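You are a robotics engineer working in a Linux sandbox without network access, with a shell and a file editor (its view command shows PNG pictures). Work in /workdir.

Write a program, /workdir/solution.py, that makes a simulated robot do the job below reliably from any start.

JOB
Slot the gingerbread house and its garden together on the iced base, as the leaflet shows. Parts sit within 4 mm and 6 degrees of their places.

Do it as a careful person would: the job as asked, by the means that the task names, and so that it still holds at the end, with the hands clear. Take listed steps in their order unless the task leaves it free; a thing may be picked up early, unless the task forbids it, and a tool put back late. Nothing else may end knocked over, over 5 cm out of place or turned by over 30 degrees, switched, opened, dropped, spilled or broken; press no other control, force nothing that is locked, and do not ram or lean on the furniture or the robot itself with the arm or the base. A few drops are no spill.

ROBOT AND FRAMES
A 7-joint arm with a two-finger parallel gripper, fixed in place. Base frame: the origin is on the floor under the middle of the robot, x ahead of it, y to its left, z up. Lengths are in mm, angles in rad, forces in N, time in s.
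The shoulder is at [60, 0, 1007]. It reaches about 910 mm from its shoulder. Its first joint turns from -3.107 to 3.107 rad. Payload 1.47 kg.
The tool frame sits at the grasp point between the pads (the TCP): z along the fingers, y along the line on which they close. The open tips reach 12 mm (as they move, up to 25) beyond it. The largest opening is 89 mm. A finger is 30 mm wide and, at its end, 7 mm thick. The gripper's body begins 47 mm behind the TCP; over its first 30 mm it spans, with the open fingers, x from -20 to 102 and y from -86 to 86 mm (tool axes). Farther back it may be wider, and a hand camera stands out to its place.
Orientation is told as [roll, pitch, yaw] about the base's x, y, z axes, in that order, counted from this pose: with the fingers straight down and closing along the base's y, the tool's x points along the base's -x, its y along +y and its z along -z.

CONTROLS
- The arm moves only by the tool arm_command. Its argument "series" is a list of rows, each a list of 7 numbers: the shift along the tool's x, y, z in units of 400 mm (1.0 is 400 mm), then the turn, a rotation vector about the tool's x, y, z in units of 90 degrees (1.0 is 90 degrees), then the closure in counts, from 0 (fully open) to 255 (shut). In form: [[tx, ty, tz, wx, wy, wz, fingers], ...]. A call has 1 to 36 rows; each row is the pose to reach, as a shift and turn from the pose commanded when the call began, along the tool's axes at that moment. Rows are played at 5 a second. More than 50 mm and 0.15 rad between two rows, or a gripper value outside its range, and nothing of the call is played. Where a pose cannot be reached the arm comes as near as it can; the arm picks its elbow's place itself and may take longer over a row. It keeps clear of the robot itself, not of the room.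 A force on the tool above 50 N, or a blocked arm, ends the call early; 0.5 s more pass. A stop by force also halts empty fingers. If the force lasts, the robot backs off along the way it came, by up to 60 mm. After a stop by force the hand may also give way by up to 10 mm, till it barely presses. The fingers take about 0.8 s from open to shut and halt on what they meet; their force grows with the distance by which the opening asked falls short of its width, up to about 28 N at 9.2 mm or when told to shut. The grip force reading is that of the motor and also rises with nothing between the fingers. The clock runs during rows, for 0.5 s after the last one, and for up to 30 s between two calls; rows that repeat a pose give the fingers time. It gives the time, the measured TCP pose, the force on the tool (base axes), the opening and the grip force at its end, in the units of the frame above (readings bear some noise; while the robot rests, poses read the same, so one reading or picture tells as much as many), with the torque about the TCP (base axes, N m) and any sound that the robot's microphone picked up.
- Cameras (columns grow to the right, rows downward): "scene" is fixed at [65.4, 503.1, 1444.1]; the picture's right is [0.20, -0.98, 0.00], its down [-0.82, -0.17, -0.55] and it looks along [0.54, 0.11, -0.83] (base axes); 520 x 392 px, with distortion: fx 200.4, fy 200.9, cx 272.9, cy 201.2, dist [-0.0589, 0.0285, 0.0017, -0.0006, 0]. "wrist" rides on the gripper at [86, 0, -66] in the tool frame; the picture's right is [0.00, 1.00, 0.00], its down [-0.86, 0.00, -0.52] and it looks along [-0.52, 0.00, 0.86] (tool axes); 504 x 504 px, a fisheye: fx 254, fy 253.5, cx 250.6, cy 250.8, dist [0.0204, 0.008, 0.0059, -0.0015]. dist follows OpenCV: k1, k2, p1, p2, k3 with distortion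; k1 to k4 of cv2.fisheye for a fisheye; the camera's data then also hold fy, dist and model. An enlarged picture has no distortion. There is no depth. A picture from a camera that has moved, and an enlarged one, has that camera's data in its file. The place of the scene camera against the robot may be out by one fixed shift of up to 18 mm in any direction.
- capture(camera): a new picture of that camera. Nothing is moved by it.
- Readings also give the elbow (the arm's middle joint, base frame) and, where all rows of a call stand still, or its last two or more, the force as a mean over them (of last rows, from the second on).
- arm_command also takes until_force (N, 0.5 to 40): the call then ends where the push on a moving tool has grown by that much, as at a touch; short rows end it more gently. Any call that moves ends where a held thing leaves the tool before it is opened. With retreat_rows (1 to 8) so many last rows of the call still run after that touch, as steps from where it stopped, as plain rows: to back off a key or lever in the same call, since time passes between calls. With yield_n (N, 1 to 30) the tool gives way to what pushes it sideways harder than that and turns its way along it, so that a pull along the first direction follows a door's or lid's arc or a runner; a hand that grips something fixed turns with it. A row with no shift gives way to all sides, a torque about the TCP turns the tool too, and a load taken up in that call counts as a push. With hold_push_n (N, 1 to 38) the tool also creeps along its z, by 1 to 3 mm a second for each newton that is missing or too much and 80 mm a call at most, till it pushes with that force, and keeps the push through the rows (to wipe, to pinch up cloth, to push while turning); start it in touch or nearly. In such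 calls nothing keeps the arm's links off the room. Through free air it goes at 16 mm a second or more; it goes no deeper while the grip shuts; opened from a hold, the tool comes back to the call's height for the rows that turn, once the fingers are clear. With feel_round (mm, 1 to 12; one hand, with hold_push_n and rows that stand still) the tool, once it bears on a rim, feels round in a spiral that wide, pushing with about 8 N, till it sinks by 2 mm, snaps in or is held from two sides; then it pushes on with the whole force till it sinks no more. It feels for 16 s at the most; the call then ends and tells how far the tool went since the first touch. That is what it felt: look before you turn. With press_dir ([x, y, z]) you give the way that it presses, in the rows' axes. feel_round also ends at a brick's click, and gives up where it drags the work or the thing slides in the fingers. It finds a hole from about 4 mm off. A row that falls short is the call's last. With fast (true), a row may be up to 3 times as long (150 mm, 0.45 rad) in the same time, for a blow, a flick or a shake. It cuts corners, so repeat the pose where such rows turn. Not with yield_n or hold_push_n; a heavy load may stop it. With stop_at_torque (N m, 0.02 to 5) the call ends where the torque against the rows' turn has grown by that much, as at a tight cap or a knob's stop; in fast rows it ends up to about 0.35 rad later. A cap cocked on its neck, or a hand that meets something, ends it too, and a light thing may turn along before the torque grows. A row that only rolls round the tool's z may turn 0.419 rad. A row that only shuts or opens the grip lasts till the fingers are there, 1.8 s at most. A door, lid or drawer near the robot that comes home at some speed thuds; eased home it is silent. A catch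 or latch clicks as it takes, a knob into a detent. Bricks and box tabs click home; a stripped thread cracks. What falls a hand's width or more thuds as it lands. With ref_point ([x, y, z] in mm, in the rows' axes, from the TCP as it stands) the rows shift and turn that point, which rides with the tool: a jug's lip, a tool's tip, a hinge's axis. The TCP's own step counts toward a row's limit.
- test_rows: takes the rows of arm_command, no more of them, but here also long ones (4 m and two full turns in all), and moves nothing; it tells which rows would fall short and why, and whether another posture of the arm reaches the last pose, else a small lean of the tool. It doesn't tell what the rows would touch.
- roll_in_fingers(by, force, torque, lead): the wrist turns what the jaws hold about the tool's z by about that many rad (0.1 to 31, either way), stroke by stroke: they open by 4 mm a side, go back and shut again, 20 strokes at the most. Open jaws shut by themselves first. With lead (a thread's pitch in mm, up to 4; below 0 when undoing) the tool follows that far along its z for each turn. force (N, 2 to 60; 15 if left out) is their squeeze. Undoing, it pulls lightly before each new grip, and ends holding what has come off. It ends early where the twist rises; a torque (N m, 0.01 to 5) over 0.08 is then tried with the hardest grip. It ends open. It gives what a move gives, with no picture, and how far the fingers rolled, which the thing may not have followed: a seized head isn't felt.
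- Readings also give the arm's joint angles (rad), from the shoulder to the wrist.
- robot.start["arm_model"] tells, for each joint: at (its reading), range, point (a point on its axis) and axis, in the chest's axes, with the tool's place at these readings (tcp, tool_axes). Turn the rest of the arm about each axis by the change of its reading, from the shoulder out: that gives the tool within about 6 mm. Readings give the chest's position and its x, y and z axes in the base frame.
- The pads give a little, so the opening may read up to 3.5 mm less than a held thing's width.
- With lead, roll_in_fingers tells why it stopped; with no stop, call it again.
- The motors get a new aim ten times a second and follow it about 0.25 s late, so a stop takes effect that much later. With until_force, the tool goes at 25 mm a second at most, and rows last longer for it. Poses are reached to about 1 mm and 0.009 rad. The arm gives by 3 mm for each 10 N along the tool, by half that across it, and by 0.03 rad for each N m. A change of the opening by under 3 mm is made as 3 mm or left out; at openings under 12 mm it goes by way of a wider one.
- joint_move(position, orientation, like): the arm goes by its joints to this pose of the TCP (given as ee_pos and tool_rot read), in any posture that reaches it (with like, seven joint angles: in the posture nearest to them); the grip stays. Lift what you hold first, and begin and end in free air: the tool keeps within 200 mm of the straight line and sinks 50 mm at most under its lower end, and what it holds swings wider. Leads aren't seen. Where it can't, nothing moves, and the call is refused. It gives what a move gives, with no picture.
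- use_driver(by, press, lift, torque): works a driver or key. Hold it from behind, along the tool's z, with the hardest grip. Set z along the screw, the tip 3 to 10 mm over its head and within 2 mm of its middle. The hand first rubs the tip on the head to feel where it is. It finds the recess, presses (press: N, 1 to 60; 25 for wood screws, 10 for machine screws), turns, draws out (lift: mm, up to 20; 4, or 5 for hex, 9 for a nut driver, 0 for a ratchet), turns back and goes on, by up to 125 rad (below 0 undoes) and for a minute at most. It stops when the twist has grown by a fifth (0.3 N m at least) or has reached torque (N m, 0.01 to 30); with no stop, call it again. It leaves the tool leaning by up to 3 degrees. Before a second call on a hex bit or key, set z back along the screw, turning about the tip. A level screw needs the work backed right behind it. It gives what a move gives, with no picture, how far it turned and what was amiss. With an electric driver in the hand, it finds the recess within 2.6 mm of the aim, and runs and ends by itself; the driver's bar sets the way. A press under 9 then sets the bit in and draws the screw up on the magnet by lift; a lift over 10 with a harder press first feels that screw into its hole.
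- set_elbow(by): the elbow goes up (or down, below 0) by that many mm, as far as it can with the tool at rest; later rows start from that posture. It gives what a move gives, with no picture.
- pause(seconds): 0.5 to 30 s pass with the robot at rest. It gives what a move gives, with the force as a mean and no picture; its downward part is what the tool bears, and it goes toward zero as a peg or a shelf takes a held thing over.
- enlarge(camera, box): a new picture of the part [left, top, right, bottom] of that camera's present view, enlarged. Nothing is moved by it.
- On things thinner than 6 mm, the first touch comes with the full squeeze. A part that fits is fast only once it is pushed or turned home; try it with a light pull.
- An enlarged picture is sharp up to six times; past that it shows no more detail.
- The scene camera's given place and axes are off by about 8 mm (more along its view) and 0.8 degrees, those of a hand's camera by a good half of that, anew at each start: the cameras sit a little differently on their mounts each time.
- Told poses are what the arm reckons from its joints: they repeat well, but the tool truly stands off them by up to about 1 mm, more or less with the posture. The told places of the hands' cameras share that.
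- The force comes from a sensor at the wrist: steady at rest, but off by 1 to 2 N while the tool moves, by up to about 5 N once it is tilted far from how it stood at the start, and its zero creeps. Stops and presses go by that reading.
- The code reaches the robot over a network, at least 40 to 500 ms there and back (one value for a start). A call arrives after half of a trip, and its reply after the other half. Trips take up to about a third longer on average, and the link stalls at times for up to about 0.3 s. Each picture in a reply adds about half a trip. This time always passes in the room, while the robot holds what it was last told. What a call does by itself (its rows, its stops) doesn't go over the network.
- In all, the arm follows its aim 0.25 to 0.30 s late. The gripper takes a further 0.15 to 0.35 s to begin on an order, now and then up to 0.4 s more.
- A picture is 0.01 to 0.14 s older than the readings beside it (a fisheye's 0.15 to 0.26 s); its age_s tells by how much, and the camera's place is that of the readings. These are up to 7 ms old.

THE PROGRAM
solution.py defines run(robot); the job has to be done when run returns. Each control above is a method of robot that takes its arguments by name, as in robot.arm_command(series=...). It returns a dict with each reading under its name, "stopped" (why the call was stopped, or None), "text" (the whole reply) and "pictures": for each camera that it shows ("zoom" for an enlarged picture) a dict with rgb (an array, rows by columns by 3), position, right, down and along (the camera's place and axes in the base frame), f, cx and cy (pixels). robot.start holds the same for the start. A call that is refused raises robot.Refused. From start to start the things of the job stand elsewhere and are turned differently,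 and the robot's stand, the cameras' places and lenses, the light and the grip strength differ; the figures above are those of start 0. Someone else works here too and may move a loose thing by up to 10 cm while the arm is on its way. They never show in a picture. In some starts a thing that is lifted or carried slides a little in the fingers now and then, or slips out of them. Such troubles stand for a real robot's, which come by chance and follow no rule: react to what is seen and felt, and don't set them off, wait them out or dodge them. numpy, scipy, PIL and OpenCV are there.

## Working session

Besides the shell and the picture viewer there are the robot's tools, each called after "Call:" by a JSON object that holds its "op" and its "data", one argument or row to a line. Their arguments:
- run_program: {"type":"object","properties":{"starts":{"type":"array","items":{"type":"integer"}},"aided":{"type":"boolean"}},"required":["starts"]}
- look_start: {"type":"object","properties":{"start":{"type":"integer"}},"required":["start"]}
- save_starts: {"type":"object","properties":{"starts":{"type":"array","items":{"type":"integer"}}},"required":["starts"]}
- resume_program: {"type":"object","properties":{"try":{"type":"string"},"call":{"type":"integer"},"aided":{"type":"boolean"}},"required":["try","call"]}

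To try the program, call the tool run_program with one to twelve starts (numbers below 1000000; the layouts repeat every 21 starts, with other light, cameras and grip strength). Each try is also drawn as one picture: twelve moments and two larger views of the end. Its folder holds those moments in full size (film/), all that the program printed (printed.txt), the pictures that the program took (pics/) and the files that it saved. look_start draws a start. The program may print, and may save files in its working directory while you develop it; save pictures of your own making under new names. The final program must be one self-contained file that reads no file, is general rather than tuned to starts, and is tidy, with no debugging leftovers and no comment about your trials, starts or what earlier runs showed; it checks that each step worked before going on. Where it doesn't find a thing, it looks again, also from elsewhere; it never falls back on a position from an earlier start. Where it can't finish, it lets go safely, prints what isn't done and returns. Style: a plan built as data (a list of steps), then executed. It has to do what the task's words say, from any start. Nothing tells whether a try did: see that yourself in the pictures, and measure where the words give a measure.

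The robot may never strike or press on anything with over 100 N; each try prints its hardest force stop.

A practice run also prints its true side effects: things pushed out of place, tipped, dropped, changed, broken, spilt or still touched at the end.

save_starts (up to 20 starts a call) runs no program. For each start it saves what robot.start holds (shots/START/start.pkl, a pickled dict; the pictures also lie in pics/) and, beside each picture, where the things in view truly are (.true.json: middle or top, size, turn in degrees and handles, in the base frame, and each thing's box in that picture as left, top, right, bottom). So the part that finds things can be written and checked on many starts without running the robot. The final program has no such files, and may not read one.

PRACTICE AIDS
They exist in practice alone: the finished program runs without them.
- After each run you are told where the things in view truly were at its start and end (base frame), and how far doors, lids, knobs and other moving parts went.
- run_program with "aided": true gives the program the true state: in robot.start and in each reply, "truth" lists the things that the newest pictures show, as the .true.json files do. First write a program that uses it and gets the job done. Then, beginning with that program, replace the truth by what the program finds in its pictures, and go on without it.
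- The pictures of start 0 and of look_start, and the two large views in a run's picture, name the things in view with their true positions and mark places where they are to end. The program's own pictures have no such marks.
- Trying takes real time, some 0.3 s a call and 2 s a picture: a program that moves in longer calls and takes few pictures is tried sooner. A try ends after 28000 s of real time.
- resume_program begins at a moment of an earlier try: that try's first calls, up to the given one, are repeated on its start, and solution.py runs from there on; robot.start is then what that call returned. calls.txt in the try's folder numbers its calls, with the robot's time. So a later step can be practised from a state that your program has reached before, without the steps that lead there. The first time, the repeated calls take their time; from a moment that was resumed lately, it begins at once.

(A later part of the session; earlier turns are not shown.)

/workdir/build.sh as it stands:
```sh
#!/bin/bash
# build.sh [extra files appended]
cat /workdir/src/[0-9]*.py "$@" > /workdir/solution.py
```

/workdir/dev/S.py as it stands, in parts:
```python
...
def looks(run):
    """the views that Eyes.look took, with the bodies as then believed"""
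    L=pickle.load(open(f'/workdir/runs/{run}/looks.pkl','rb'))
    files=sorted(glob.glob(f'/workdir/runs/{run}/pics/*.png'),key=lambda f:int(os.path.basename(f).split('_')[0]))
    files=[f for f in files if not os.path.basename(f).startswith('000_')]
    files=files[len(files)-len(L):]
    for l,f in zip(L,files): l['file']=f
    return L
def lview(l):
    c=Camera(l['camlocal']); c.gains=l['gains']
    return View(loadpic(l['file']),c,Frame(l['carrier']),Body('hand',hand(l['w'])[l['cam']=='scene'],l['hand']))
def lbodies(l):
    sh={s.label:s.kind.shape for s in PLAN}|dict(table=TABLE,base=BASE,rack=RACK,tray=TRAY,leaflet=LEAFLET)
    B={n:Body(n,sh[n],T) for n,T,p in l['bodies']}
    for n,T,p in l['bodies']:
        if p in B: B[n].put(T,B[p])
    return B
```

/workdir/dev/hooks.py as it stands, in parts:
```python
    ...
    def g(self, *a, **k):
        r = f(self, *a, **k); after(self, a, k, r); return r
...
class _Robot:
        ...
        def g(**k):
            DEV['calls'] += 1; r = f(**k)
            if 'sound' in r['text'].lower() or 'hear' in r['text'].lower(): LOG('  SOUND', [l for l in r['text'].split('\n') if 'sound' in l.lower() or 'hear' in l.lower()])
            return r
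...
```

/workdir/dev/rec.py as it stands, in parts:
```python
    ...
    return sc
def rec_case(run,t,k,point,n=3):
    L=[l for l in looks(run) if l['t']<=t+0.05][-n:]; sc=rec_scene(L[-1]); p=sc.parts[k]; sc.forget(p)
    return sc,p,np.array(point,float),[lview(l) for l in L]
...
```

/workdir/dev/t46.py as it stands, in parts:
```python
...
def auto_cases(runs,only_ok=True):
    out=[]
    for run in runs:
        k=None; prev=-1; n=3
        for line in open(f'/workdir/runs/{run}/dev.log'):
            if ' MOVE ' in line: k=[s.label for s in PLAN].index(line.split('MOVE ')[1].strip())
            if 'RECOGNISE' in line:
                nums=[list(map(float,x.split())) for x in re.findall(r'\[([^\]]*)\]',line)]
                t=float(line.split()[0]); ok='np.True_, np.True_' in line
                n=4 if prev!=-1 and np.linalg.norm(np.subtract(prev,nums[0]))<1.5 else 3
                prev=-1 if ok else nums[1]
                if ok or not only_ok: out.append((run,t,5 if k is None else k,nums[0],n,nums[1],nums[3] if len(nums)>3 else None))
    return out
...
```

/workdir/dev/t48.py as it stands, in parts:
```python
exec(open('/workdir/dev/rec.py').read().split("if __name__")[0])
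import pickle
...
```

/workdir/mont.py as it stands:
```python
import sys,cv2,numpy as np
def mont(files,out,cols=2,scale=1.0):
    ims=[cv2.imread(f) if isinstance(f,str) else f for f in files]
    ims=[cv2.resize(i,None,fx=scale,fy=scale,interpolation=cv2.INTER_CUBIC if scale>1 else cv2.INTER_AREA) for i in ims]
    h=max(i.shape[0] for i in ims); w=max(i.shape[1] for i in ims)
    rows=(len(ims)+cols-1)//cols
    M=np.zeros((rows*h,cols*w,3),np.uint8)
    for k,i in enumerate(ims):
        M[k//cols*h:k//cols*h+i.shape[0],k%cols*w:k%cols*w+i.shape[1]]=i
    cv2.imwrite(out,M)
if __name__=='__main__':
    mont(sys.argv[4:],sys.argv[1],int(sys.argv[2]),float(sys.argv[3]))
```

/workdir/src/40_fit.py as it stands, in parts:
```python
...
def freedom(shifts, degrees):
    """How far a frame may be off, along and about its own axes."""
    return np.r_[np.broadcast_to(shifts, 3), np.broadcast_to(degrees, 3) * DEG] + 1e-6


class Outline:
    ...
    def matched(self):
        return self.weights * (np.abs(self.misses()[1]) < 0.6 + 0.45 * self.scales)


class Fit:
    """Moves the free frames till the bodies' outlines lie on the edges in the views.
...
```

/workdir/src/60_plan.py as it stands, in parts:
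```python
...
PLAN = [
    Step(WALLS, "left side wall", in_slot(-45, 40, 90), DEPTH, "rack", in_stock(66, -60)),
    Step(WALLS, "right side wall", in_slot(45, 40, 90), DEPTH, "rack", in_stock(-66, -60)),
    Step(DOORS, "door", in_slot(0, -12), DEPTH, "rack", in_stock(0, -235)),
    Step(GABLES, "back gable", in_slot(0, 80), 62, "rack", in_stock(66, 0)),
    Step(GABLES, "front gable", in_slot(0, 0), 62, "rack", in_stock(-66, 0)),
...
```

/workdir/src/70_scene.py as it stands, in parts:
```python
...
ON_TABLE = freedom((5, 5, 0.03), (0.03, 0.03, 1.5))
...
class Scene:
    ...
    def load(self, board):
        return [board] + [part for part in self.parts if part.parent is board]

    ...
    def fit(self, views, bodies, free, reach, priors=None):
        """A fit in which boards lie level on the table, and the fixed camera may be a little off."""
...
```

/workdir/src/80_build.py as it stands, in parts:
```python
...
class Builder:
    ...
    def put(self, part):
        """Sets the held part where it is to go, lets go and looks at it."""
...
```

View /workdir/v/a.png

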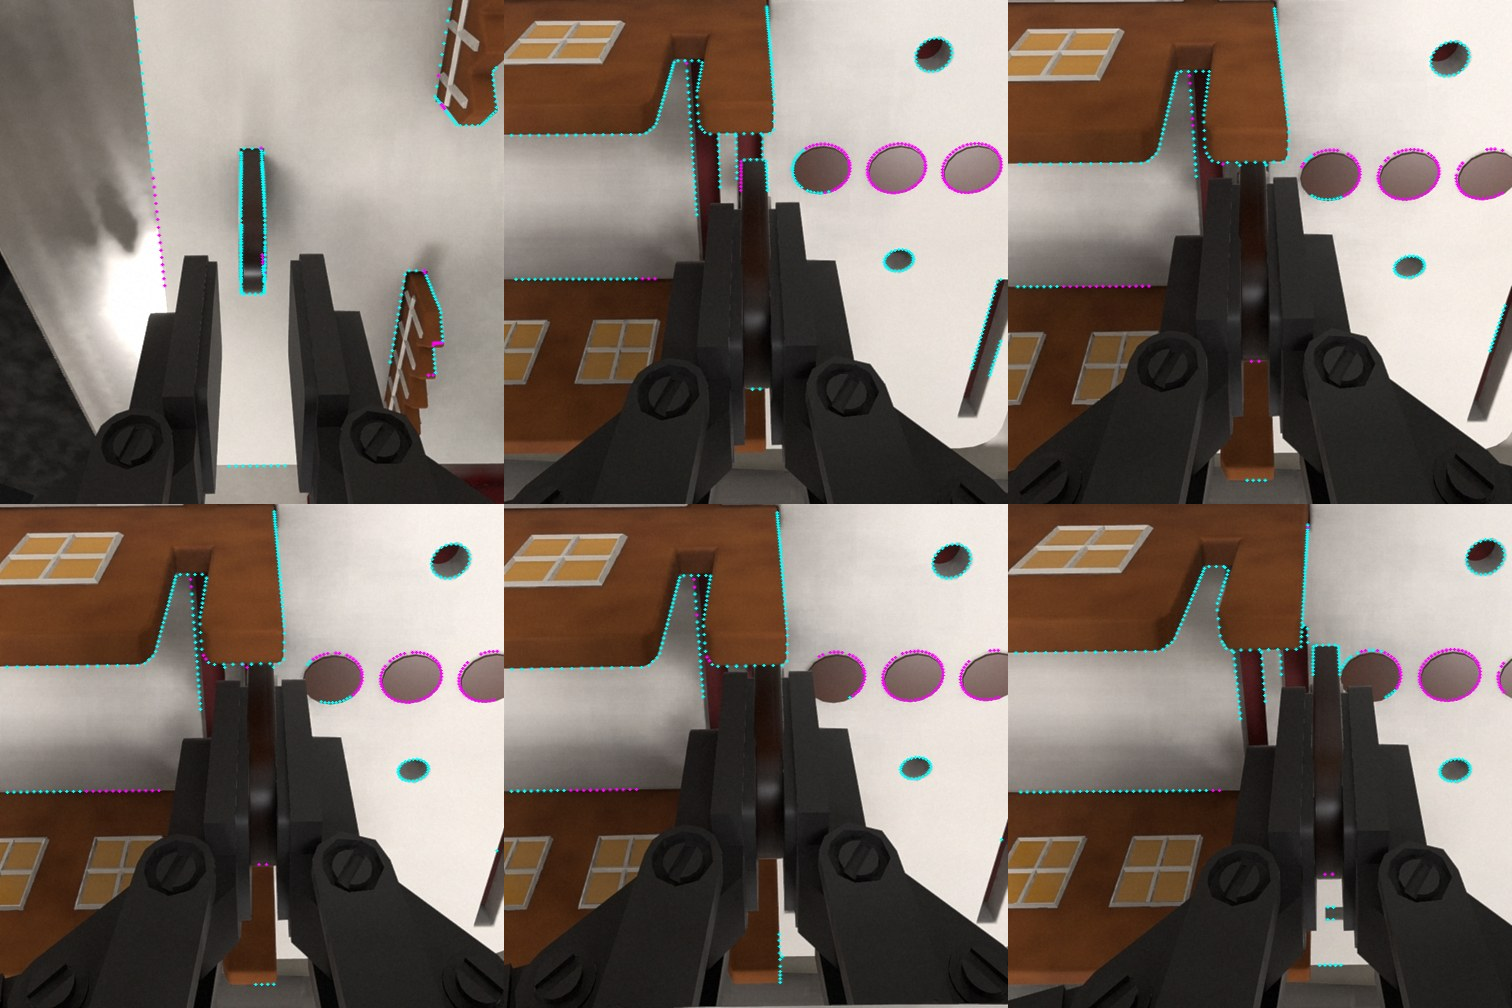

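```bash
cd /workdir && cat > dev/probes.py <<'EOF'
import re,glob,sys,numpy as np
np.set_printoptions(precision=1,suppress=True,linewidth=200)
def vec(s): return [np.array(list(map(float,x.split()))) for x in re.findall(r'\[([-0-9.e+ ]*)\]',s)]
INS=[]
for f in sorted(glob.glob('/workdir/runs/0[3-9][0-9]_start*/dev.log')):
    run=f.split('/')[-2]
    if int(run[:3])<int(sys.argv[1]): continue
    cur=[];name=None;tr=None
    for l in open(f):
        if ' MOVE ' in l: name=l.split('MOVE ')[1].strip()
        if ' closed ' in l or 'TROUBLE' in l or 'examined' in l:
            if cur: INS.append((run,name,cur,'examined' in l))
            cur=[]
        if ' held ' in l and 'TRUE' in l: tr=vec(l.split('TRUE')[1])[0]
        if 'PROBE' in l:
            v=vec(l); cur.append((float(l.split()[0]),v[0],v[1],v[2],float(l.split()[-1])))
if __name__=='__main__':
    from collections import defaultdict
    st=defaultdict(list)
    for run,name,c,ok in INS: st[' '.join(name.split()[-2:]) if 'tree' in name and False else name.replace('left ','').replace('right ','').replace('back ','').replace('front ','')].append(len(c) if ok else -len(c))
    for k,v in st.items():
        v=np.array(v); print('%-16s n %3d first %.2f'%(k,len(v),np.mean(v==1)),sorted(v[v!=1].tolist()))
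    rows=[]
    for run,name,c,ok in INS:
        if ok and len(c)>1 and c[-1][2][2]<3:
            for t,o,at,F,end in c[:-1]:
                if 5<at[2]<10.5: rows.append((run,name,c[-1][2][:2]-at[:2],F,end))
    print(len(rows))
    for lo,hi in((0,.6),(.6,1),(1,1.6),(1.6,9)):
        r=[(m@F[:2]/np.linalg.norm(F[:2])) for _,n,m,F,e in rows if lo<=np.linalg.norm(F[:2])<hi and 'snow' not in n and 'cane' not in n]
        q=[(m@F[:2]/np.linalg.norm(F[:2])) for _,n,m,F,e in rows if lo<=np.linalg.norm(F[:2])<hi and ('snow' in n or 'cane' in n)]
        print(lo,hi,'plates',np.sort(r),'round',np.sort(q))
    for lo,hi in((0,.5),(.5,1.2),(1.2,3)):
        print('end',lo,hi,np.sort([-m[0]*np.sign(e) for _,n,m,F,e in rows if lo<=abs(e)<hi and 'snow' not in n and 'cane' not in n]))
    print('final offsets')
    for k in st: print(k,[tuple(c[-1][2][:2].round(1).tolist()) for run,name,c,ok in INS if ok and len(c)>1 and k in name][:24])
EOF
python3 dev/probes.py 33
```

```text
Traceback (most recent call last):
  File "/workdir/dev/probes.py", line 20, in <module>
    for run,name,c,ok in INS: st[' '.join(name.split()[-2:]) if 'tree' in name and False else name.replace('left ','').replace('right ','').replace('back ','').replace('front ','')].append(len(c) if ok else -len(c))
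                                                                ^^^^^^^^^^^^^^
TypeError: argument of type 'NoneType' is not iterable
```

```bash
cd /workdir && sed -i "s/cur=\[\];name=None;tr=None/cur=[];name='x';tr=None/" dev/probes.py && python3 dev/probes.py 33
```

```text
x                n  44 first 0.00 [-10, -8, -3, -3, -2, -2, -2, -1, -1, -1, -1, -1, -1, -1, -1, -1, -1, -1, -1, -1, -1, -1, -1, -1, -1, -1, -1, -1, -1, -1, -1, -1, -1, -1, -1, -1, -1, -1, -1, -1, -1, -1, -1, -1]
side wall        n  51 first 0.67 [-14, 2, 2, 2, 2, 2, 2, 2, 2, 2, 2, 2, 2, 3, 3, 4, 11]
door             n  26 first 0.31 [-14, 2, 2, 2, 2, 2, 2, 2, 2, 3, 3, 3, 3, 4, 4, 5, 6, 12]
gable            n  39 first 0.54 [-14, -6, 2, 2, 2, 2, 2, 2, 2, 3, 3, 3, 3, 4, 5, 6, 6, 14]
snowman          n  23 first 0.57 [2, 2, 2, 2, 2, 2, 2, 3, 3, 4]
roof panel       n  35 first 0.51 [-14, 2, 2, 2, 2, 2, 2, 4, 4, 4, 5, 6, 6, 6, 8, 8, 9]
chimney          n  14 first 1.00 []
dark tree half   n  53 first 0.64 [-14, -14, -14, -14, -14, -14, -14, -14, -14, -14, -14, -14, 2, 2, 2, 2, 3, 4, 7]
light tree half  n  41 first 0.85 [-5, 2, 3, 6, 6, 6]
candy cane       n  51 first 0.78 [-14, -14, -14, -14, -1, -1, 3, 3, 4, 5, 6]
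fence            n  30 first 0.70 [2, 2, 2, 2, 3, 3, 3, 3, 3]
134
0 0.6 plates [-2.5 -1.7 -1.7 -1.6 -1.5 -1.5 -1.1 -1.1 -0.8 -0.8 -0.8 -0.7 -0.5 -0.4 -0.4 -0.2 -0.2 -0.1 -0.  -0.   0.   0.   0.1  0.1  0.3  0.3  0.4  0.5  0.5  0.6  0.6  1.   1.   1.   1.1  1.1  1.1  1.1  1.1
  1.2  1.2  1.3  1.5  2.2] round [-1.3 -0.7  0.6  1.1]
0.6 1 plates [-1.9 -1.1 -0.9 -0.8 -0.7 -0.6 -0.5 -0.4 -0.3 -0.3 -0.1 -0.1  0.   0.1  0.1  0.1  0.2  0.3  0.4  0.6  0.6  0.7  0.7  0.8  0.8  0.9  0.9  0.9  1.1  1.9  2.3] round [0.2 0.4 0.5 0.5 0.6 0.7 0.8 0.9 0.9 1.1 1.3]
1 1.6 plates [-0.5 -0.2  0.1  0.2  0.3  0.4  0.5  0.5  0.6  0.8  0.8  0.9  0.9  1.   1.2  1.3  1.3  1.3  1.5  1.9  2.4] round [0.1 0.7 1.1 1.2 1.9]
1.6 9 plates [-1.2 -0.6 -0.5  0.3  0.3  0.5  0.5  0.9  1.2  1.2  1.3  1.6  1.8] round [0.1 0.2 0.5 0.7 0.8]
end 0 0.5 [-1.8 -1.1 -0.9 -0.6 -0.3 -0.3 -0.   0.  -0.  -0.   0.  -0.  -0.  -0.  -0.   0.  -0.  -0.   0.   0.3  0.6  1.   1.2  1.3  1.4  1.5  1.7  2.5]
end 0.5 1.2 [-0.5  0.2  0.4  0.5  0.5  0.5  0.6  0.6  0.6  0.7  0.8  0.8  0.8  0.9  0.9  0.9  1.   1.1  1.1  1.1  1.4  1.5  1.8  1.9  1.9  2.2]
end 1.2 3 [-1.  -0.8 -0.7 -0.6 -0.6 -0.1 -0.1  0.1  0.5  0.6  0.6  0.7  0.7  0.8  0.8  0.8  0.9  0.9  0.9  0.9  0.9  1.   1.   1.   1.   1.1  1.1  1.1  1.1  1.1  1.1  1.1  1.2  1.2  1.2  1.2  1.3  1.3  1.3
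  1.3  1.3  1.3  1.3  1.4  1.5  1.5  1.6  1.6  1.6  1.6  1.8  2.   2.3  2.3  2.4]
final offsets
x []
side wall [(-1.3, 0.7), (-0.5, -0.7), (1.2, -0.3), (-0.8, -0.3), (-0.6, 0.4), (-0.5, -0.8), (2.1, -0.4), (1.5, 0.5), (-1.1, 0.2), (-0.8, -0.3), (-0.2, 0.2), (-0.5, 0.2), (-0.9, -0.2), (-0.6, 0.2), (1.1, 0.0), (1.2, 0.2)]
door [(0.8, -0.4), (1.7, 0.3), (1.4, 0.6), (-0.5, -0.1), (-0.0, 1.3), (1.0, 0.5), (1.0, 0.2), (0.4, 0.2), (0.1, 0.2), (1.6, 0.1), (0.4, 0.0), (0.6, -0.1), (-2.2, 0.4), (1.4, 0.1), (0.8, -0.0), (1.2, 0.6), (0.7, 0.0)]
gable [(0.4, 0.5), (1.7, 0.3), (0.2, 0.0), (-0.6, 1.1), (-1.0, -0.0), (0.3, -1.6), (-0.2, -0.1), (0.1, -0.2), (-1.5, -0.2), (-1.2, -0.2), (0.0, 0.4), (2.0, -0.2), (1.8, 0.8), (-0.8, -0.1), (-1.5, 0.5), (0.1, -0.2)]
snowman [(-1.1, -0.1), (-0.8, 1.7), (-1.2, -0.6), (0.0, -0.6), (0.1, -1.4), (-0.1, -0.9), (-0.5, -0.7), (-0.9, -0.5), (1.2, -0.9), (0.2, -0.9)]
roof panel [(0.2, 1.6), (-0.4, 2.6), (-1.4, -0.9), (1.6, 1.8), (1.7, -2.2), (-0.6, 0.8), (0.6, -0.8), (2.0, -0.1), (-0.7, 1.4), (-1.2, 0.5), (0.3, -3.5), (-0.7, 0.9), (-0.2, -0.8), (-1.0, 0.6), (-0.7, 1.3), (2.3, 1.4)]
chimney []
dark tree half [(0.2, 0.2), (-0.0, 1.0), (-0.2, 0.2), (-1.8, 0.2), (-1.4, 0.2), (-1.2, 0.1), (0.0, -0.6)]
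light tree half [(1.8, -0.6), (1.1, -1.4), (1.5, -2.7), (0.0, 1.6), (-0.7, -0.4)]
candy cane [(-0.4, 0.5), (0.2, 1.0), (-0.4, 0.3), (1.1, 0.5), (0.4, -1.0)]
fence [(-1.4, 0.0), (-0.8, -0.8), (-0.7, -0.1), (-0.2, 0.3), (-1.6, 0.1), (-1.4, 0.4), (-0.3, -0.0), (-0.6, 0.5), (-0.9, -0.0)]
```

```bash
cd /workdir && cat > dev/bias.py <<'EOF'
import re,glob,sys,numpy as np
from collections import defaultdict
np.set_printoptions(precision=2,suppress=True,linewidth=200)
def vec(s): return [np.array(list(map(float,x.replace(',',' ').split()))) for x in re.findall(r'\[([-0-9.e+, ]*)\]',s)]
D=defaultdict(list)
for f in sorted(glob.glob('/workdir/runs/0[3-9][0-9]_start*/dev.log')):
    run=f.split('/')[-2]
    if int(run[:3])<int(sys.argv[1]): continue
    name=None;fresh=False
    for l in open(f):
        if ' MOVE ' in l: name=l.split('MOVE ')[1].strip(); fresh=True; m=g=None; hs=[]
        if not fresh: continue
        if ' grip (' in l: g=vec(l)
        if ' measured ' in l and 'TRUE' in l: m=vec(l.split('TRUE')[1])[0]
        if ' held ' in l and 'TRUE' in l and m is not None: hs.append((vec(l.split('TRUE')[1])[0],vec(l.split('IH')[1])[0]))
        if 'PROBE' in l or 'TROUBLE' in l:
            fresh=False
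            if 'PROBE' in l and hs and g: D[name.split(' ',1)[1] if name.split()[0] in('left','right','back','front') else name].append((run,np.sign(g[1][0]),m,hs[0][0],hs[-1][0],hs[-1][1]))
for k,v in D.items():
    s=np.array([[x[1],x[1],1] for x in v]); A=[np.array([x[i] for x in v])*s for i in (2,3,4)]
    print('%-16s n %d'%(k,len(v)),*['| %s sd %s'%(np.median(a,0),(1.48*np.median(abs(a-np.median(a,0)),0)).round(1)) for a in A],'IH',np.median([x[5][:3] for x in v],0))
for x in D[sys.argv[2]]: print(*x)
EOF
python3 dev/bias.py 35 door
```

```text
side wall        n 36 | [ 0.05 -0.1   0.5 ] sd [1.  0.4 0.4] | [-0.1  0.2  0.5] sd [0.7 0.9 0.6] | [0.15 0.1  0.25] sd [0.6 0.6 0.7] IH [-0.1  -0.05  0.  ]
door             n 21 | [ 0.6  0.4 -0.1] sd [0.6 0.6 0.4] | [0.9 0.  0.3] sd [0.7 0.4 0.7] | [0.8 0.2 0.4] sd [0.7 0.9 0.7] IH [0.5 0.  0. ]
gable            n 27 | [-0.1  0.1  0.1] sd [0.6 0.9 0.4] | [ 0.1 -0.1  0.2] sd [1.  0.6 0.6] | [ 0.2 -0.1  0.2] sd [0.6 0.4 0.7] IH [0.3 0.  0. ]
roof panel       n 25 | [0.  0.  0.2] sd [0.  0.  0.6] | [0.  0.  0.2] sd [0. 0. 1.] | [0.  0.  0.1] sd [0. 0. 1.] IH [0.1 0.1 0. ]
dark tree half   n 35 | [0.5 0.1 0.4] sd [0.9 0.6 0.4] | [-0.1  0.   0.2] sd [0.6 0.6 0.6] | [ 0.  -0.2  0.2] sd [0.7 0.4 0.7] IH [-0.4  0.   0. ]
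light tree half  n 29 | [ 0.1 -0.1  0.4] sd [1.  0.4 0.4] | [0.2 0.  0.3] sd [0.6 0.6 0.6] | [0.3 0.2 0. ] sd [0.7 0.7 0.4] IH [-0.3 -0.1  0.1]
candy cane       n 26 | [ 0.9  -0.05  1.1 ] sd [0.9 0.7 0.4] | [0.8 0.  1.1] sd [0.7 0.7 0.6] | [ 0.95 -0.05  1.15] sd [0.7 0.6 0.7] IH [0.15 0.1  0.  ]
fence            n 27 | [0.3 0.2 0.1] sd [0.9 0.6 0.4] | [ 0.8 -0.2  0.2] sd [0.7 0.7 0.6] | [ 0.6 -0.2  0.3] sd [0.4 0.4 0.4] IH [ 0.  -0.3  0. ]
035_start0 -1.0 [-2.7 -0.9 -0.4] [ 1.1  0.2 -0.2] [ 0.2 -1.1  0.4] [ 0.5  0.4  0.1  0.   0.  -0. ]
035_start1 -1.0 [-1.2 -0.9 -0.4] [-3.5 -0.4  5.5] [-1.3 -0.3  0.6] [ 1.  -0.1 -0.5 -0.   0.4  0. ]
035_start3 -1.0 [-0.6 -0.3  0.2] [-0.4 -0.8  0.2] [-0.3 -1.   0.6] [ 0.7  0.   0.  -0.  -0.  -0. ]
035_start4 -1.0 [0.2 0.3 0. ] [-1.3 -0.   1.2] [-1.   0.5  1.1] [ 0.4  0.6 -0.   0.   0.2 -0. ]
036_start6 -1.0 [-0.6 -1.1 -0.1] [0.9 0.5 0.3] [ 1.  -0.8 -0.6] [ 0.3  0.2 -0.   0.  -0.  -0. ]
036_start6 -1.0 [ 2.2 -0.8 -1.1] [ 1.9  0.3 -1.5] [ 1.2 -0.2 -1.8] [ 0.6  0.2 -0.   0.  -0.4 -0. ]
038_start21 -1.0 [-2.2 -0.5 -0.6] [-0.6  0.1 -0.1] [-1.1 -0.   0.6] [ 0.5 -0.2  0.1 -0.   0.   0. ]
038_start22 -1.0 [-0.8 -0.7 -0.4] [-1.  -0.6  0.1] [-1.   0.1  0. ] [ 0.6 -0.1  0.1 -0.   0.   0. ]
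038_start23 -1.0 [-1.7 -0.8 -0.1] [-0.3 -0.9  0.7] [-0.7 -0.9  0.5] [ 0.4  0.  -0.   0.  -0.   0. ]
038_start24 -1.0 [0.1 0.1 0.7] [-0.5  0.2  0.8] [-1.2  0.6  0.6] [ 0.3 -0.   0.1 -0.   0.   0. ]
038_start25 -1.0 [-0.2  0.6 -0.2] [-1.1 -0.1 -0.1] [-1.6 -0.3  0.1] [ 0.3  0.3  0.   0.  -0.  -0. ]
038_start26 -1.0 [-0.3 -0.3 -0.5] [-1.3  0.   0.2] [-0.8 -0.2 -0.8] [ 0.6  0.  -0.  -0.  -0.   0. ]
038_start28 -1.0 [-0.4 -0.5  0.9] [-0.3 -0.3  1.3] [-0.3  0.7  1.3] [ 0.4 -0.1  0.1 -0.   0.   0. ]
039_start42 -1.0 [-1.  -1.6  0. ] [0.6 0.7 0. ] [ 0.6  0.5 -0.1] [ 0.3  0.5 -0.   0.  -0.  -0. ]
039_start44 -1.0 [-1.2  1.1 -0.3] [-1.9 -1.   0.9] [-1.3 -1.1  0.9] [ 0.4  0.  -0.1  0.   0.  -0. ]
039_start45 -1.0 [-0.7 -0.3  0.3] [-1.4 -0.3  0.8] [-1.1 -0.6  0.3] [ 0.6  0.1  0.1  0.   0.  -0. ]
039_start46 -1.0 [-0.8 -0.2 -0.9] [-0.9  0.5 -0.7] [-0.9  0.2 -0.7] [ 0.8 -0.3  0.1 -0.  -0.   0. ]
039_start48 -1.0 [-0.3  0.5  0.1] [-1.2  0.6  1.1] [-0.8  0.7  0. ] [-0.1  0.2  0.   0.   0.  -0. ]
039_start49 -1.0 [ 0.1 -0.4  1.1] [-0.5  0.3  2.2] [-0.3 -0.3  2.2] [ 0.9  0.   0.  -0.  -0.  -0. ]
039_start50 -1.0 [-0.1 -0.3  0.2] [-1.4 -0.1  0.6] [-0.7 -0.2  1.1] [ 0.2 -0.2  0.  -0.   0.1  0. ]
039_start52 -1.0 [-0.7 -1.2 -1.3] [-2.1 -1.2 -1.6] [-1.6 -0.9 -1.2] [ 0.5  0.1  0.   0.  -0.  -0. ]
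```

```bash
cd /workdir && awk '$1>=820 && $1<=859' runs/039_start45/dev.log | grep -v '^ *[0-9.]* \{8\}' | grep -v -E 'grip None|route|settle' | cut -c1-160 | tail -22; n=$(awk '$1==858.9 && /fit[0-9]/{print $2}' runs/039_start45/dev.log | head -1); cp runs/039_start45/$n.jpg /tmp/a.jpg; python3 -c "
import cv2; cv2.imwrite('v/a.png',cv2.imread('/tmp/a.jpg'))"
```

```text
 820.8   STOP stopped in row 6: the force on the tool changed by as much as was aske [-0.3, 0.2, -0.1] w 6.1
 820.8   guarded False [-1.06  0.55  4.79 -0.04 -0.1  -0.04] [-0.3, 0.2, -0.1]
 820.8   PROBE [-1.4  1.1] at [-1.06  0.55  4.79 -0.04 -0.1  -0.04] F [-0.13 -0.16 -0.3 ] end 0.5
 837.3   SOUNDED False IH [ 0.7  0.   0.1  0.  -4.5 -0. ]
 838.8   fit085 0.3s base 122/0.59 door 22/1.10 left_side_wall 0/0.00 right_side_wall 99/0.98
 838.8   held [ 0.12  8.16 17.42  0.04 -0.31 -0.02] IH [ 0.7  0.   0.1  0.  -4.8 -0. ] w 6.1 TRUE [-1.1 -0.2  3.4] yaw -0.2 tilt 4
 853.4   STOP stopped in row 5: the force on the tool changed by as much as was aske [0.3, 0.7, 1.2] w 6.1
 853.4   guarded False [-2.16  0.44  4.03  0.15  0.32  0.02] [0.3, 0.7, 1.2]
 853.4   PROBE [-2.5  1.1] at [-2.16  0.44  4.03  0.15  0.32  0.02] F [ 0.1  -0.98  0.9 ] end -0.2
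 858.9   fit086 0.8s base 724/0.79 left_side_wall 117/0.87 right_side_wall 174/0.97 door 150/0.49
 858.9   fit087 0.8s base 727/0.80 left_side_wall 118/0.87 right_side_wall 174/0.97 door 56/0.25
 858.9   fit088 0.8s base 713/0.79 left_side_wall 118/0.87 right_side_wall 174/0.97 door 48/0.18
 858.9   fit089 0.8s base 699/0.79 left_side_wall 118/0.87 right_side_wall 174/0.97 door 150/0.47
 858.9   fit090 0.8s base 727/0.80 left_side_wall 118/0.87 right_side_wall 174/0.97 door 132/0.45
 858.9   fit091 0.9s base 737/0.80 left_side_wall 117/0.87 right_side_wall 174/0.97 door 141/0.47
 858.9   examined True [-0.8 -0.6  0.5 -0.6  2.7 -0.9] TRUE [13.2  0.7  0.5] yaw 0.7 tilt 63
 858.9 DONE door [-0.84 -0.64  0.51 -0.61  2.66 -0.89] rounds 2
 858.9 MOVE back gable
 858.9   grip (array([ 0.,  0., 66.]), array([-1.,  0.,  0.]), 'lean 0 0 cost 0.1', 'w', np.float64(6.0), 'to', array([-0., 80., -9.])) 0.3s
```

View /workdir/v/a.png

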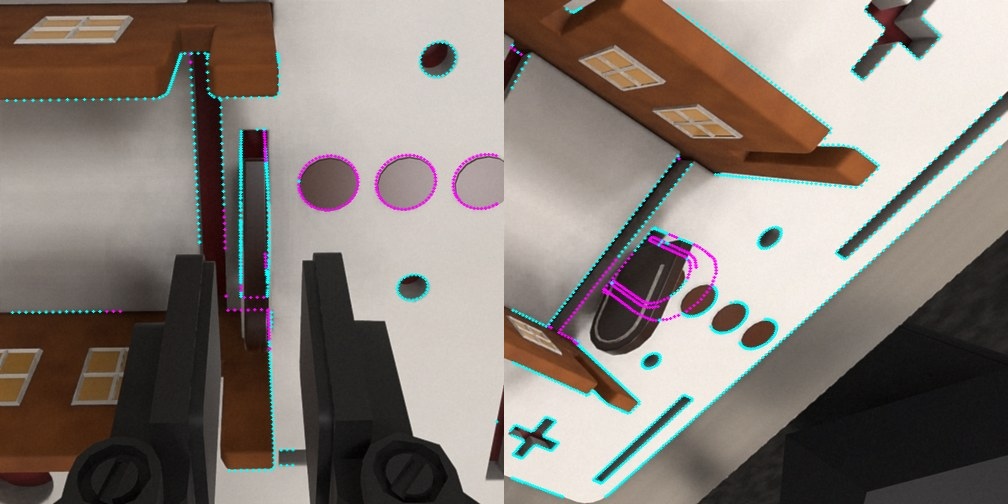

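```bash
cd /workdir && cat dev/lay.py; python3 - <<'EOF'
import sys; sys.argv=['x','35']
exec(open('/workdir/dev/probes.py').read().split("if __name__")[0])
print([(r[2:].replace('_start','/'),n.split()[-1],len(c),float(c[-1][2][2])) for r,n,c,ok in INS if ok and c[-1][2][2]>1.2 and 'chim' not in n])
EOF
du -sh runs; df -h /workdir | tail -1
```

```text
exec(open('/workdir/dev/S.py').read())
def layout(i):
    st=pickle.load(open(f'/workdir/shots/{i}/start.pkl','rb'))
    t=json.load(open(f'/workdir/shots/{i}/pics/000_scene.true.json'))['things']
    g=lambda n:[x for x in t if x['name']==n]
    b=g('iced house base')[0]; base=Body('base',BASE,spot(*b['centre'][:2],761,b['yaw']*DEG))
    G=g('gingerbread gable'); rack=Body('rack',RACK,spot(*np.mean([x['centre'][:2] for x in G],0),760,G[0]['yaw']*DEG))
    G=g('gingerbread roof panel'); tray=Body('tray',TRAY,spot(*np.mean([x['centre'][:2] for x in G],0),760,G[0]['yaw']*DEG))
    return st,dict(base=base,rack=rack,tray=tray,table=Body('table',TABLE,shift(z=740)))

class FakeMover: pass
def fake_scene(i):
    st,B=layout(i); sc=Scene.__new__(Scene); sc.mover=FakeMover(); sc.mover.kinematics=Kinematics(st)
    sc.table=B['table']; sc.base=B['base']; sc.boards={k:B[k] for k in ('base','rack','tray')}
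    sc.parts=[Part(s,s.stock,B[s.board]) if s.board else Part(s,B['tray'].pose@spot(170,-100,-20,1)) for s in PLAN]
    sc.bodies=list(B.values())+sc.parts
    return sc
def show(sc,p,tr):
    if tr is None: return 'NONE r=%.0f'%np.hypot(*(p.middle[:2]-[60,0]))
    to=carry(inverse(sc.base.pose),tr.place.position).round()
    return '%s w%.0f x%s lean %.0f %.0f cost %.1f r=%.0f to %s %s'%(tr.grip[:3,3].round(),tr.width,tr.grip[:3,0].round(1),lean_of(p.pose@tr.grip)/DEG,lean_of(tr.place.goal()@tr.grip)/DEG,tr.cost,np.hypot(*(p.middle[:2]-[60,0])),to,'' if tr.place.parent else 'LAY')
[('5/0', 'gable', 2, 2.41), ('5/0', 'cane', 1, 1.22), ('5/1', 'gable', 3, 7.29), ('5/1', 'gable', 1, 6.46), ('5/1', 'snowman', 1, 1.77), ('5/3', 'snowman', 1, 1.97), ('5/3', 'cane', 1, 3.62), ('5/4', 'snowman', 1, 2.29), ('5/4', 'half', 3, 7.65), ('5/4', 'snowman', 1, 2.55), ('6/4', 'snowman', 2, 3.58), ('6/4', 'half', 6, 7.06), ('6/4', 'half', 6, 7.2), ('6/4', 'half', 6, 7.27), ('6/4', 'cane', 6, 2.43), ('6/6', 'door', 2, 1.77), ('6/6', 'door', 3, 1.31), ('8/21', 'snowman', 2, 1.26), ('8/21', 'panel', 6, 8.37), ('8/24', 'gable', 6, 27.15), ('8/25', 'wall', 2, 1.65), ('8/25', 'snowman', 1, 2.84), ('8/25', 'panel', 5, 5.99), ('8/25', 'panel', 1, 5.95), ('8/26', 'wall', 3, 3.56), ('8/26', 'panel', 1, 3.93), ('8/26', 'panel', 4, 5.75), ('8/27', 'snowman', 1, 1.48), ('8/27', 'panel', 1, 1.46), ('8/29', 'panel', 4, 5.0), ('9/42', 'gable', 14, 11.65), ('9/42', 'snowman', 2, 3.15), ('9/44', 'snowman', 1, 1.69), ('9/44', 'panel', 6, 6.98), ('9/44', 'panel', 6, 5.69), ('9/44', 'panel', 8, 3.25), ('9/44', 'panel', 4, 6.06), ('9/44', 'panel', 9, 6.07), ('9/45', 'door', 12, 4.03), ('9/46', 'panel', 1, 5.56), ('9/46', 'cane', 1, 1.25), ('9/49', 'panel', 2, 4.77), ('9/52', 'snowman', 1, 1.56), ('9/52', 'panel',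 2, 5.96)]
4.7G	runs
/dev/vda        252G  6.2G   75G   8% /
```

```bash
cd /workdir && cat dev/S.py | head -40 && cat > dev/t49.py <<'EOF'
exec(open('/workdir/dev/rec.py').read().split("def rec_case")[0])
import re
for run in sys.argv[1:]:
    L=looks(run); k=None; out=[]
    for line in open(f'/workdir/runs/{run}/dev.log'):
        if ' MOVE ' in line: k=[s.label for s in PLAN].index(line.split('MOVE ')[1].strip()); first=True
        if 'INSPECT' in line: break
        if 'examined True' in line and k is not None and first:
            first=False
            t=float(line.split()[0]); l=[x for x in L if x['t']<=t+0.05][-2:]
            B=lbodies(l[-1]); name=PLAN[k].label
            if name not in B or [b for b in l[-1]['bodies'] if b[0]==name][0][2]!='base': continue
            try: views=[lview(x) for x in l]
            except Exception as e: continue
            base=B['base']; load=[base]+[B[b[0]] for b in l[-1]['bodies'] if b[2]=='base']
            for b in load[1:]: b.put(b.pose,base)
            p=B[name]; fit=Fit(views,load,{p:PLAN[k].kind.misfit,base:ON_TABLE}|{v.carrier:freedom(0.5,0.12) for v in views},list(B.values()),6)
            out.append('%s '%name.split()[-1][:4]+'|'.join('%d:%.0f'%(len(o.points),100*o.matched().mean()/p.shape.clarity) for o in fit.outlines if o.body is p))
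    print(run[-2:],'; '.join(out),flush=True)
EOF
./build.sh; (python3 dev/t49.py 039_start45 039_start48 039_start49 039_start50 039_start44 > /tmp/o1 & python3 dev/t49.py 038_start21 038_start22 038_start25 038_start27 038_start29 ; wait; cat /tmp/o1)
```

```text
"""offline helpers on top of the sources"""
import glob,sys,os,json,pickle,time
for _f in sorted(glob.glob('/workdir/src/[0-9]*.py')): exec(compile(open(_f).read(),_f,'exec'),globals())
sys.path.insert(0,'/workdir')
from mont import mont
np.set_printoptions(precision=2,suppress=True,linewidth=200)
def loadpic(f):
    d=json.load(open(f[:-4]+'.json'))
    for k in ('position','right','down','along','dist'):
        if k in d: d[k]=np.array(d[k],float)
    d['rgb']=cv2.imread(f)[...,::-1].copy(); d['file']=f; return d
def loadrun(r,kind=''):
    return [loadpic(f) for f in sorted(glob.glob(f'/workdir/runs/{r}/pics/*{kind}.png'),key=lambda f:int(os.path.basename(f).split('_')[0]))]
MOUNT0=pose(Rotation.from_matrix(np.array([[0,1,0],[-0.8557,0,-0.5175],[-0.5175,0,0.8557]]).T).as_matrix(),[86.15,0.1,-66.4])
def wview(pic,cam,w=89):
    tool=Frame(told_pose(pic)@inverse(MOUNT0)); return View(pic,cam,tool,Body('hand',hand(int(round(w)))[0],np.eye(4),tool))
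def draw(view,outlines,s=1.0):
    im=cv2.resize(np.ascontiguousarray(view.picture['rgb'][...,::-1]),None,fx=s,fy=s,interpolation=cv2.INTER_CUBIC)
    for o in outlines:
        if o.view is not view: continue
        u=view.project(carry(o.body.pose,o.points)); m=o.matched() if o.places is not None else np.zeros(len(u))
        for k,(p,g) in enumerate(zip(u,m)):
            cv2.circle(im,tuple(np.round(((p+.5)*s-.5)*4).astype(int).tolist()),4,(255,255,0) if g>.3 else (255,0,255),-1,cv2.LINE_AA,2)
    return im
def ortho(view,T,x0,x1,y0,y1,s):
    xs=np.arange(x0,x1,1/s)+.5/s; ys=np.arange(y1,y0,-1/s)-.5/s
    A,B=np.meshgrid(xs,ys); u=view.project(carry(T,np.stack([A,B,0*A],-1))).astype(np.float32)
    return cv2.remap(np.ascontiguousarray(view.picture['rgb'][...,::-1]),u[...,0],u[...,1],cv2.INTER_CUBIC)
def grid(im,x0,x1,y0,y1,s,step=10,lab=20):
    ov=im.copy()
    for x in range(int(np.ceil(x0/step))*step,int(x1)+1,step):
        u=int(round((x-x0)*s-.5)); cv2.line(ov,(u,0),(u,im.shape[0]),(255,255,0),1)
    for y in range(int(np.ceil(y0/step))*step,int(y1)+1,step):
        v=int(round((y1-y)*s-.5)); cv2.line(ov,(0,v),(im.shape[1],v),(255,255,0),1)
    im=cv2.addWeighted(ov,0.3,im,0.7,0)
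    for x in range(int(np.ceil(x0/lab))*lab,int(x1)+1,lab): cv2.putText(im,str(x),(int((x-x0)*s)+1,12),0,0.4,(0,255,255),1)
    for y in range(int(np.ceil(y0/lab))*lab,int(y1)+1,lab): cv2.putText(im,str(y),(1,int((y1-y)*s)-2),0,0.4,(0,255,255),1)
    return im
def looks(run):
    """the views that Eyes.look took, with the bodies as then believed"""
21 wall 198:100|248:96; wall 231:95|173:96; door 193:82|185:104; gabl 86:91|130:92; snow 202:89|180:89; pane 169:91|230:74; half 146:91|179:75; half 148:93|180:77; half 96:93|156:84; cane 353:98|368:114; cane 346:93|359:119; fenc 121:92|103:96; fenc 81:87|107:97
22 wall 196:98|182:92; door 192:82|179:121; gabl 104:91|178:89; gabl 100:96|92:87; pane 213:96|251:94; pane 165:88|200:87; chim 92:96|129:81; half 148:94|179:76; half 150:85|181:75; half 117:96|162:85; cane 347:93|361:110; cane 351:96|362:115; fenc 133:93|107:88; fenc 77:89|108:98
25 wall 276:96|250:90; door 193:78|184:102; gabl 72:100|172:94; gabl 75:94|102:93; snow 178:89|201:93; pane 227:94|215:94; pane 182:94|156:89; chim 92:100|122:72; half 164:93|180:77; half 119:91|150:94; half 116:97|141:93; cane 342:66|367:112; cane 350:96|359:124; fenc 80:88|107:98
27 wall 158:97|245:94; wall 160:97|98:98; gabl 114:89|195:91; gabl 105:99|116:91; snow 182:88|193:85; pane 182:88|111:86; chim 92:98|128:72; half 149:79|178:73; half 125:91|178:81; half 96:92|155:94; cane 307:103|359:146; cane 355:98|361:143; fenc 131:94|108:97; fenc 78:94|105:97
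29 wall 199:96|249:96; gabl 88:99|175:90; gabl 61:82|123:96; snow 187:86|181:95; pane 232:95|226:66; pane 201:89|212:82; chim 92:96|130:65; half 148:90|179:76; half 109:92|143:94; cane 351:96|363:119; cane 349:99|370:121; fenc 118:91|106:99; fenc 116:97|104:88
45 wall 281:94|250:83; wall 285:91|174:96; door 196:79|189:17
48 wall 202:98|236:96; wall 210:96|249:97; door 195:82|200:120; gabl 104:96|115:95; snow 181:86|188:76; pane 210:94|210:66; pane 175:85|217:59; chim 92:96|123:47; half 157:70|174:67; half 145:90|176:77; half 117:99|145:81; half 110:92|137:87; cane 289:93|361:145; fenc 77:80|108:97; fenc 125:97|107:98
49 wall 159:12|255:37; wall 198:97|161:81; door 192:74|182:119; gabl 102:95|112:76; snow 186:93|174:84; pane 229:93|196:51; pane 209:89|213:61; chim 92:96|140:73; half 145:90|182:78; half 150:90|187:75; half 114:94|165:74; half 112:92|136:90; cane 350:81|366:109; fenc 130:81|106:90; fenc 116:95|102:86
50 wall 275:93|248:95; wall 277:96|165:93; door 194:80|197:121; gabl 104:94|175:89; snow 190:90|189:92; pane 219:95|110:91; pane 213:88|213:80; chim 92:96|129:62; half 148:91|178:78; half 148:88|181:73; half 117:94|142:96; half 118:93|141:95; cane 351:99|369:103; fenc 118:88|108:98; fenc 131:95|95:96
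44 wall 278:94|252:96; wall 281:93|181:94; door 198:80|188:114; gabl 37:67|127:89
```

```bash
cd /workdir && awk '$1>=1079 && $1<=1620' runs/039_start44/dev.log | grep -v '^ *[0-9.]* \{8\}' | grep -E ' grip \(|PROBE|TROUBLE|examined|held|closed|RECOG|SOUND' | sed -E 's/np.float64//; s/np\.//g; s/array//g; s/ +/ /g' | cut -c1-150 | head -48
```

```text
1079.7 examined True [ 0.2 -0.2 1.2 -0.8 -0. -2.3] 
1079.7 grip (([ 0., -5., 33.]), ([0., 1., 0.]), 'lean 0 40 cost 8.1', 'w', (18.0), 'to', ([-36., 40., 70.])) 2.5s
1097.7 closed 17.2 F 9.0 joints [ 0.3 0.66 0.19 1.64 -0.15 0.85 -0.25]
1108.7 held [ 1.94 0.63 28.6 -0.6 -1.52 -0.18] IH [-0.3 1.2 -0. 1.5 -0.4 -0.1] w 17.2 TRUE [-1.2 -0.1 0. ] yaw -0.0 tilt 40
1113.0 held [-0.24 -0.66 16.03 -0.1 -1.75 0.09] IH [ 0. 0.4 -0. 3.2 -0.3 -0.1] w 17.2 TRUE [-0.5 0.2 0.8] yaw -0.4 tilt 39
1127.2 PROBE [0. 0.] at [-0.07 -0.19 6.85 -0.16 0.14 0.31] F [ 0.28 0.13 -0.11] end 0.0
1129.3 held [-0.18 -0.07 15.32 -0.65 -0.96 1.43] IH [ 0. 0.5 0. 4.3 -0.8 1.1] w 17.2 TRUE [-0.1 0.4 1. ] yaw -0.2 tilt 39
1145.4 PROBE [0. 1.1] at [-0.16 0.8 7.18 0.1 -0.04 -0.16] F [0.03 0.31 0.89] end 0.0
1147.5 held [ 0.6 0.92 15.59 -1.85 0.12 0.2 ] IH [-0.1 0.6 0. 4.2 -2.7 1.5] w 17.2 TRUE [-1.2 0.5 0.9] yaw -0.5 tilt 38
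1160.1 PROBE [ 0. -1.4] at [-0.54 -1.39 8.19 -0.21 0.12 0.1 ] F [ 0.33 -0.23 2.6 ] end -0.0
1162.2 held [-0.79 -1.61 15.5 -0.91 0.93 0.38] IH [-0.1 0.5 0. 3.3 -3.6 1.6] w 17.2 TRUE [-0.2 0. 1. ] yaw 0.3 tilt 36
1176.8 PROBE [0.1 1.9] at [ 0.5 1.98 7.98 -0.22 -0.14 -0.07] F [-0.02 0.14 2.5 ] end 0.0
1178.9 held [ 0.42 2.23 15.19 -1.26 0.25 0.35] IH [-0.5 0.5 0. 2.9 -4.9 2. ] w 17.2 TRUE [-0.5 -0.4 0.8] yaw -0.7 tilt 37
1192.8 PROBE [ 0.2 -2.3] at [ 0.35 -2.63 8.06 0.05 0.05 0.12] F [ 0.54 -0.06 0.98] end 0.0
1194.7 held [ 0.28 -2.03 15.04 -0.76 0.06 0.43] IH [-0.7 0.5 0. 3. -5.6 2.2] w 17.2 TRUE [-1.2 0.2 0.2] yaw 0.2 tilt 37
1209.0 PROBE [ 0.6 -0.5] at [ 0.63 -0.82 6.98 -0. -0.08 -0.01] F [ 0.73 -0.17 -0.22] end -0.0
1211.1 held [ 0.37 -0.45 15.59 0.62 -0.61 1.2 ] IH [-0.6 0.6 0. 3.4 -5. 3.4] w 17.2 TRUE [-0.5 0.4 0.3] yaw 0.2 tilt 38
1235.4 examined True [209.5 54.7 83.2 0.5 -40. -1.2] TRUE [0.3 1.5 0.3] yaw 0.0 tilt 0
1235.4 grip (([ 0., -5., 33.]), ([0., 1., 0.]), 'lean 0 40 cost 8.1', 'w', (18.0), 'to', ([-36., 40., 70.])) 0.2s
1253.7 closed 17.2 F 10.7 joints [ 0.3 0.67 0.19 1.63 -0.16 0.86 -0.24]
1265.2 held [ 1.32 0.39 28.11 -0.48 -1.68 -0.13] IH [ 0.1 1.2 -0. 1.6 -0.4 0.1] w 17.2 TRUE [-1.1 -0.5 0.7] yaw -0.1 tilt 40
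1269.4 held [-0.75 -0.43 16.21 0.21 -1.57 0.02] IH [ 0.5 0.4 -0. 3.3 -0.2 0. ] w 17.2 TRUE [-0.2 -0. 0.5] yaw -0.2 tilt 38
1283.5 PROBE [0. 0.] at [-0.11 -0.08 7.58 0.18 0.03 -0.1 ] F [-0.19 -0.05 0.55] end 0.0
1285.6 held [-0.23 -0.63 15.62 -1.89 -0.82 0.11] IH [ 0.4 0.5 0. 4.2 -2.2 0.1] w 17.2 TRUE [-0.8 -0.2 1.4] yaw -0.4 tilt 38
1301.8 PROBE [0. 1.4] at [-0.11 1.13 7.37 0.09 0.23 -0.18] F [0.1 0.03 1.22] end 0.0
1304.0 held [-0.07 1.56 15.51 -1.64 1.19 0.71] IH [ 0. 0.5 0. 3.3 -4. 1. ] w 17.2 TRUE [-1. -0.3 1. ] yaw -0.1 tilt 36
1318.5 PROBE [ 0. -1.6] at [ 0.14 -2.14 8.03 -0.17 -0.26 -0.1 ] F [-0.55 -0.27 2.55] end 0.0
1320.6 held [-0.31 -2.57 15.29 -1.36 -0.3 -0. ] IH [-0.1 0.7 0. 3.3 -5.3 1. ] w 17.2 TRUE [-1.2 -0.3 0.7] yaw -0.2 tilt 37
1334.8 PROBE [ 0.1 -0.9] at [ 0.72 -1.4 7.03 0.01 -0.1 0.13] F [ 1.18 -0.01 0.97] end -0.0
1336.9 held [-0.47 -0.42 15.78 0.18 -0.48 1.55] IH [-0.3 0.6 0. 3.8 -5.1 2.4] w 17.2 TRUE [-0.8 -0.9 -0.1] yaw -0.2 tilt 37
1355.1 PROBE [1.1 2.4] at [ 1.46 1.92 7.26 0.03 -0. 0.15] F [-0.1 -0.05 0.87] end 0.0
1357.2 held [ 0.76 2.42 15.22 -0.46 0.4 0.34] IH [-0.4 0.6 0. 3.3 -5.7 2.5] w 17.2 TRUE [-0.4 -0.8 0.4] yaw 0.3 tilt 36
1371.5 PROBE [1.6 0. ] at [ 1.98 -0.12 5.69 -0.1 0.01 0.14] F [ 0.22 -0.06 0.6 ] end -0.0
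1389.1 examined False [ 0. -0. -0. 0. 0. 0.] TRUE [-7.6 -1.9 2.9] yaw 15.8 tilt 40
1389.1 TROUBLE the left roof panel isn't where it was put
1411.8 examined True [-7.9 -0.5 3.7 5.4 -0.5 12.1] TRUE [-0.2 -0.6 -0.4] yaw -0.1 tilt 40
1411.8 grip (([ 0., 0., 33.]), ([ 0., -1., 0.]), 'lean 40 40 cost 9.5', 'w', (18.0), 'to', ([-36., 40., 70.])) 0.2s
1435.9 closed 17.2 F 9.3 joints [ 0.61 0.53 -0.12 1.72 0.7 1.33 -0.9 ]
1447.2 held [-0.97 -1.51 28.19 -0.13 1.39 -0.05] IH [ 0.1 1.3 -0. 1.8 -0. -0.3] w 17.2 TRUE [1.3 0.2 0. ] yaw -0.2 tilt 40
1451.6 held [ 0.31 0.19 16.11 -0.08 2.03 -0.13] IH [ 0.1 0.6 -0. 3.5 -0.1 -0.2] w 17.2 TRUE [ 0.4 0.9 -0.4] yaw -0.1 tilt 39
1468.0 PROBE [0. 0.] at [-0.17 0.01 7.52 -0.15 -0.32 -0.04] F [-0.47 -0.37 1.3 ] end -0.0
1470.2 held [-0.95 -0.57 15.06 -0.24 0.47 0.94] IH [-0. 0.7 -0. 4.3 -0. 0.8] w 17.2 TRUE [ 0.9 0.2 -0.4] yaw 0.5 tilt 37
1482.8 PROBE [ 0. -1.2] at [-0.23 -1.64 7.79 -0.17 0.13 -0.21] F [-0.48 -0.45 1.42] end -0.0
1484.9 held [-0.44 -1.54 15.95 0.87 0.15 0.59] IH [ 0.2 0.8 -0. 4.3 -1.1 1.6] w 17.2 TRUE [ 1.6 0. -0.2] yaw -0.0 tilt 38
1498.8 PROBE [0. 1.2] at [-0.05 0.66 7.8 -0.2 0.22 -0.01] F [-0.22 0.06 0.6 ] end -0.0
1501.0 held [ 0.65 1.22 15.57 0.68 0.51 0.93] IH [ 0. 0.8 -0. 4.7 -2. 2.5] w 17.2 TRUE [ 0.5 -0.1 0.1] yaw -0.5 tilt 38
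1515.6 PROBE [-0.1 1.9] at [-0.26 2.18 7.93 -0.12 0.07 -0.17] F [-0.19 -0.69 4.8 ] end -0.0
1517.8 held [ 0.23 2.84 15.38 1.71 0.71 0.74] IH [ 0.2 0.8 -0. 5.4 -3.6 3. ] w 17.2 TRUE [ 1. -0. 0.5] yaw -0.2 tilt 39
```

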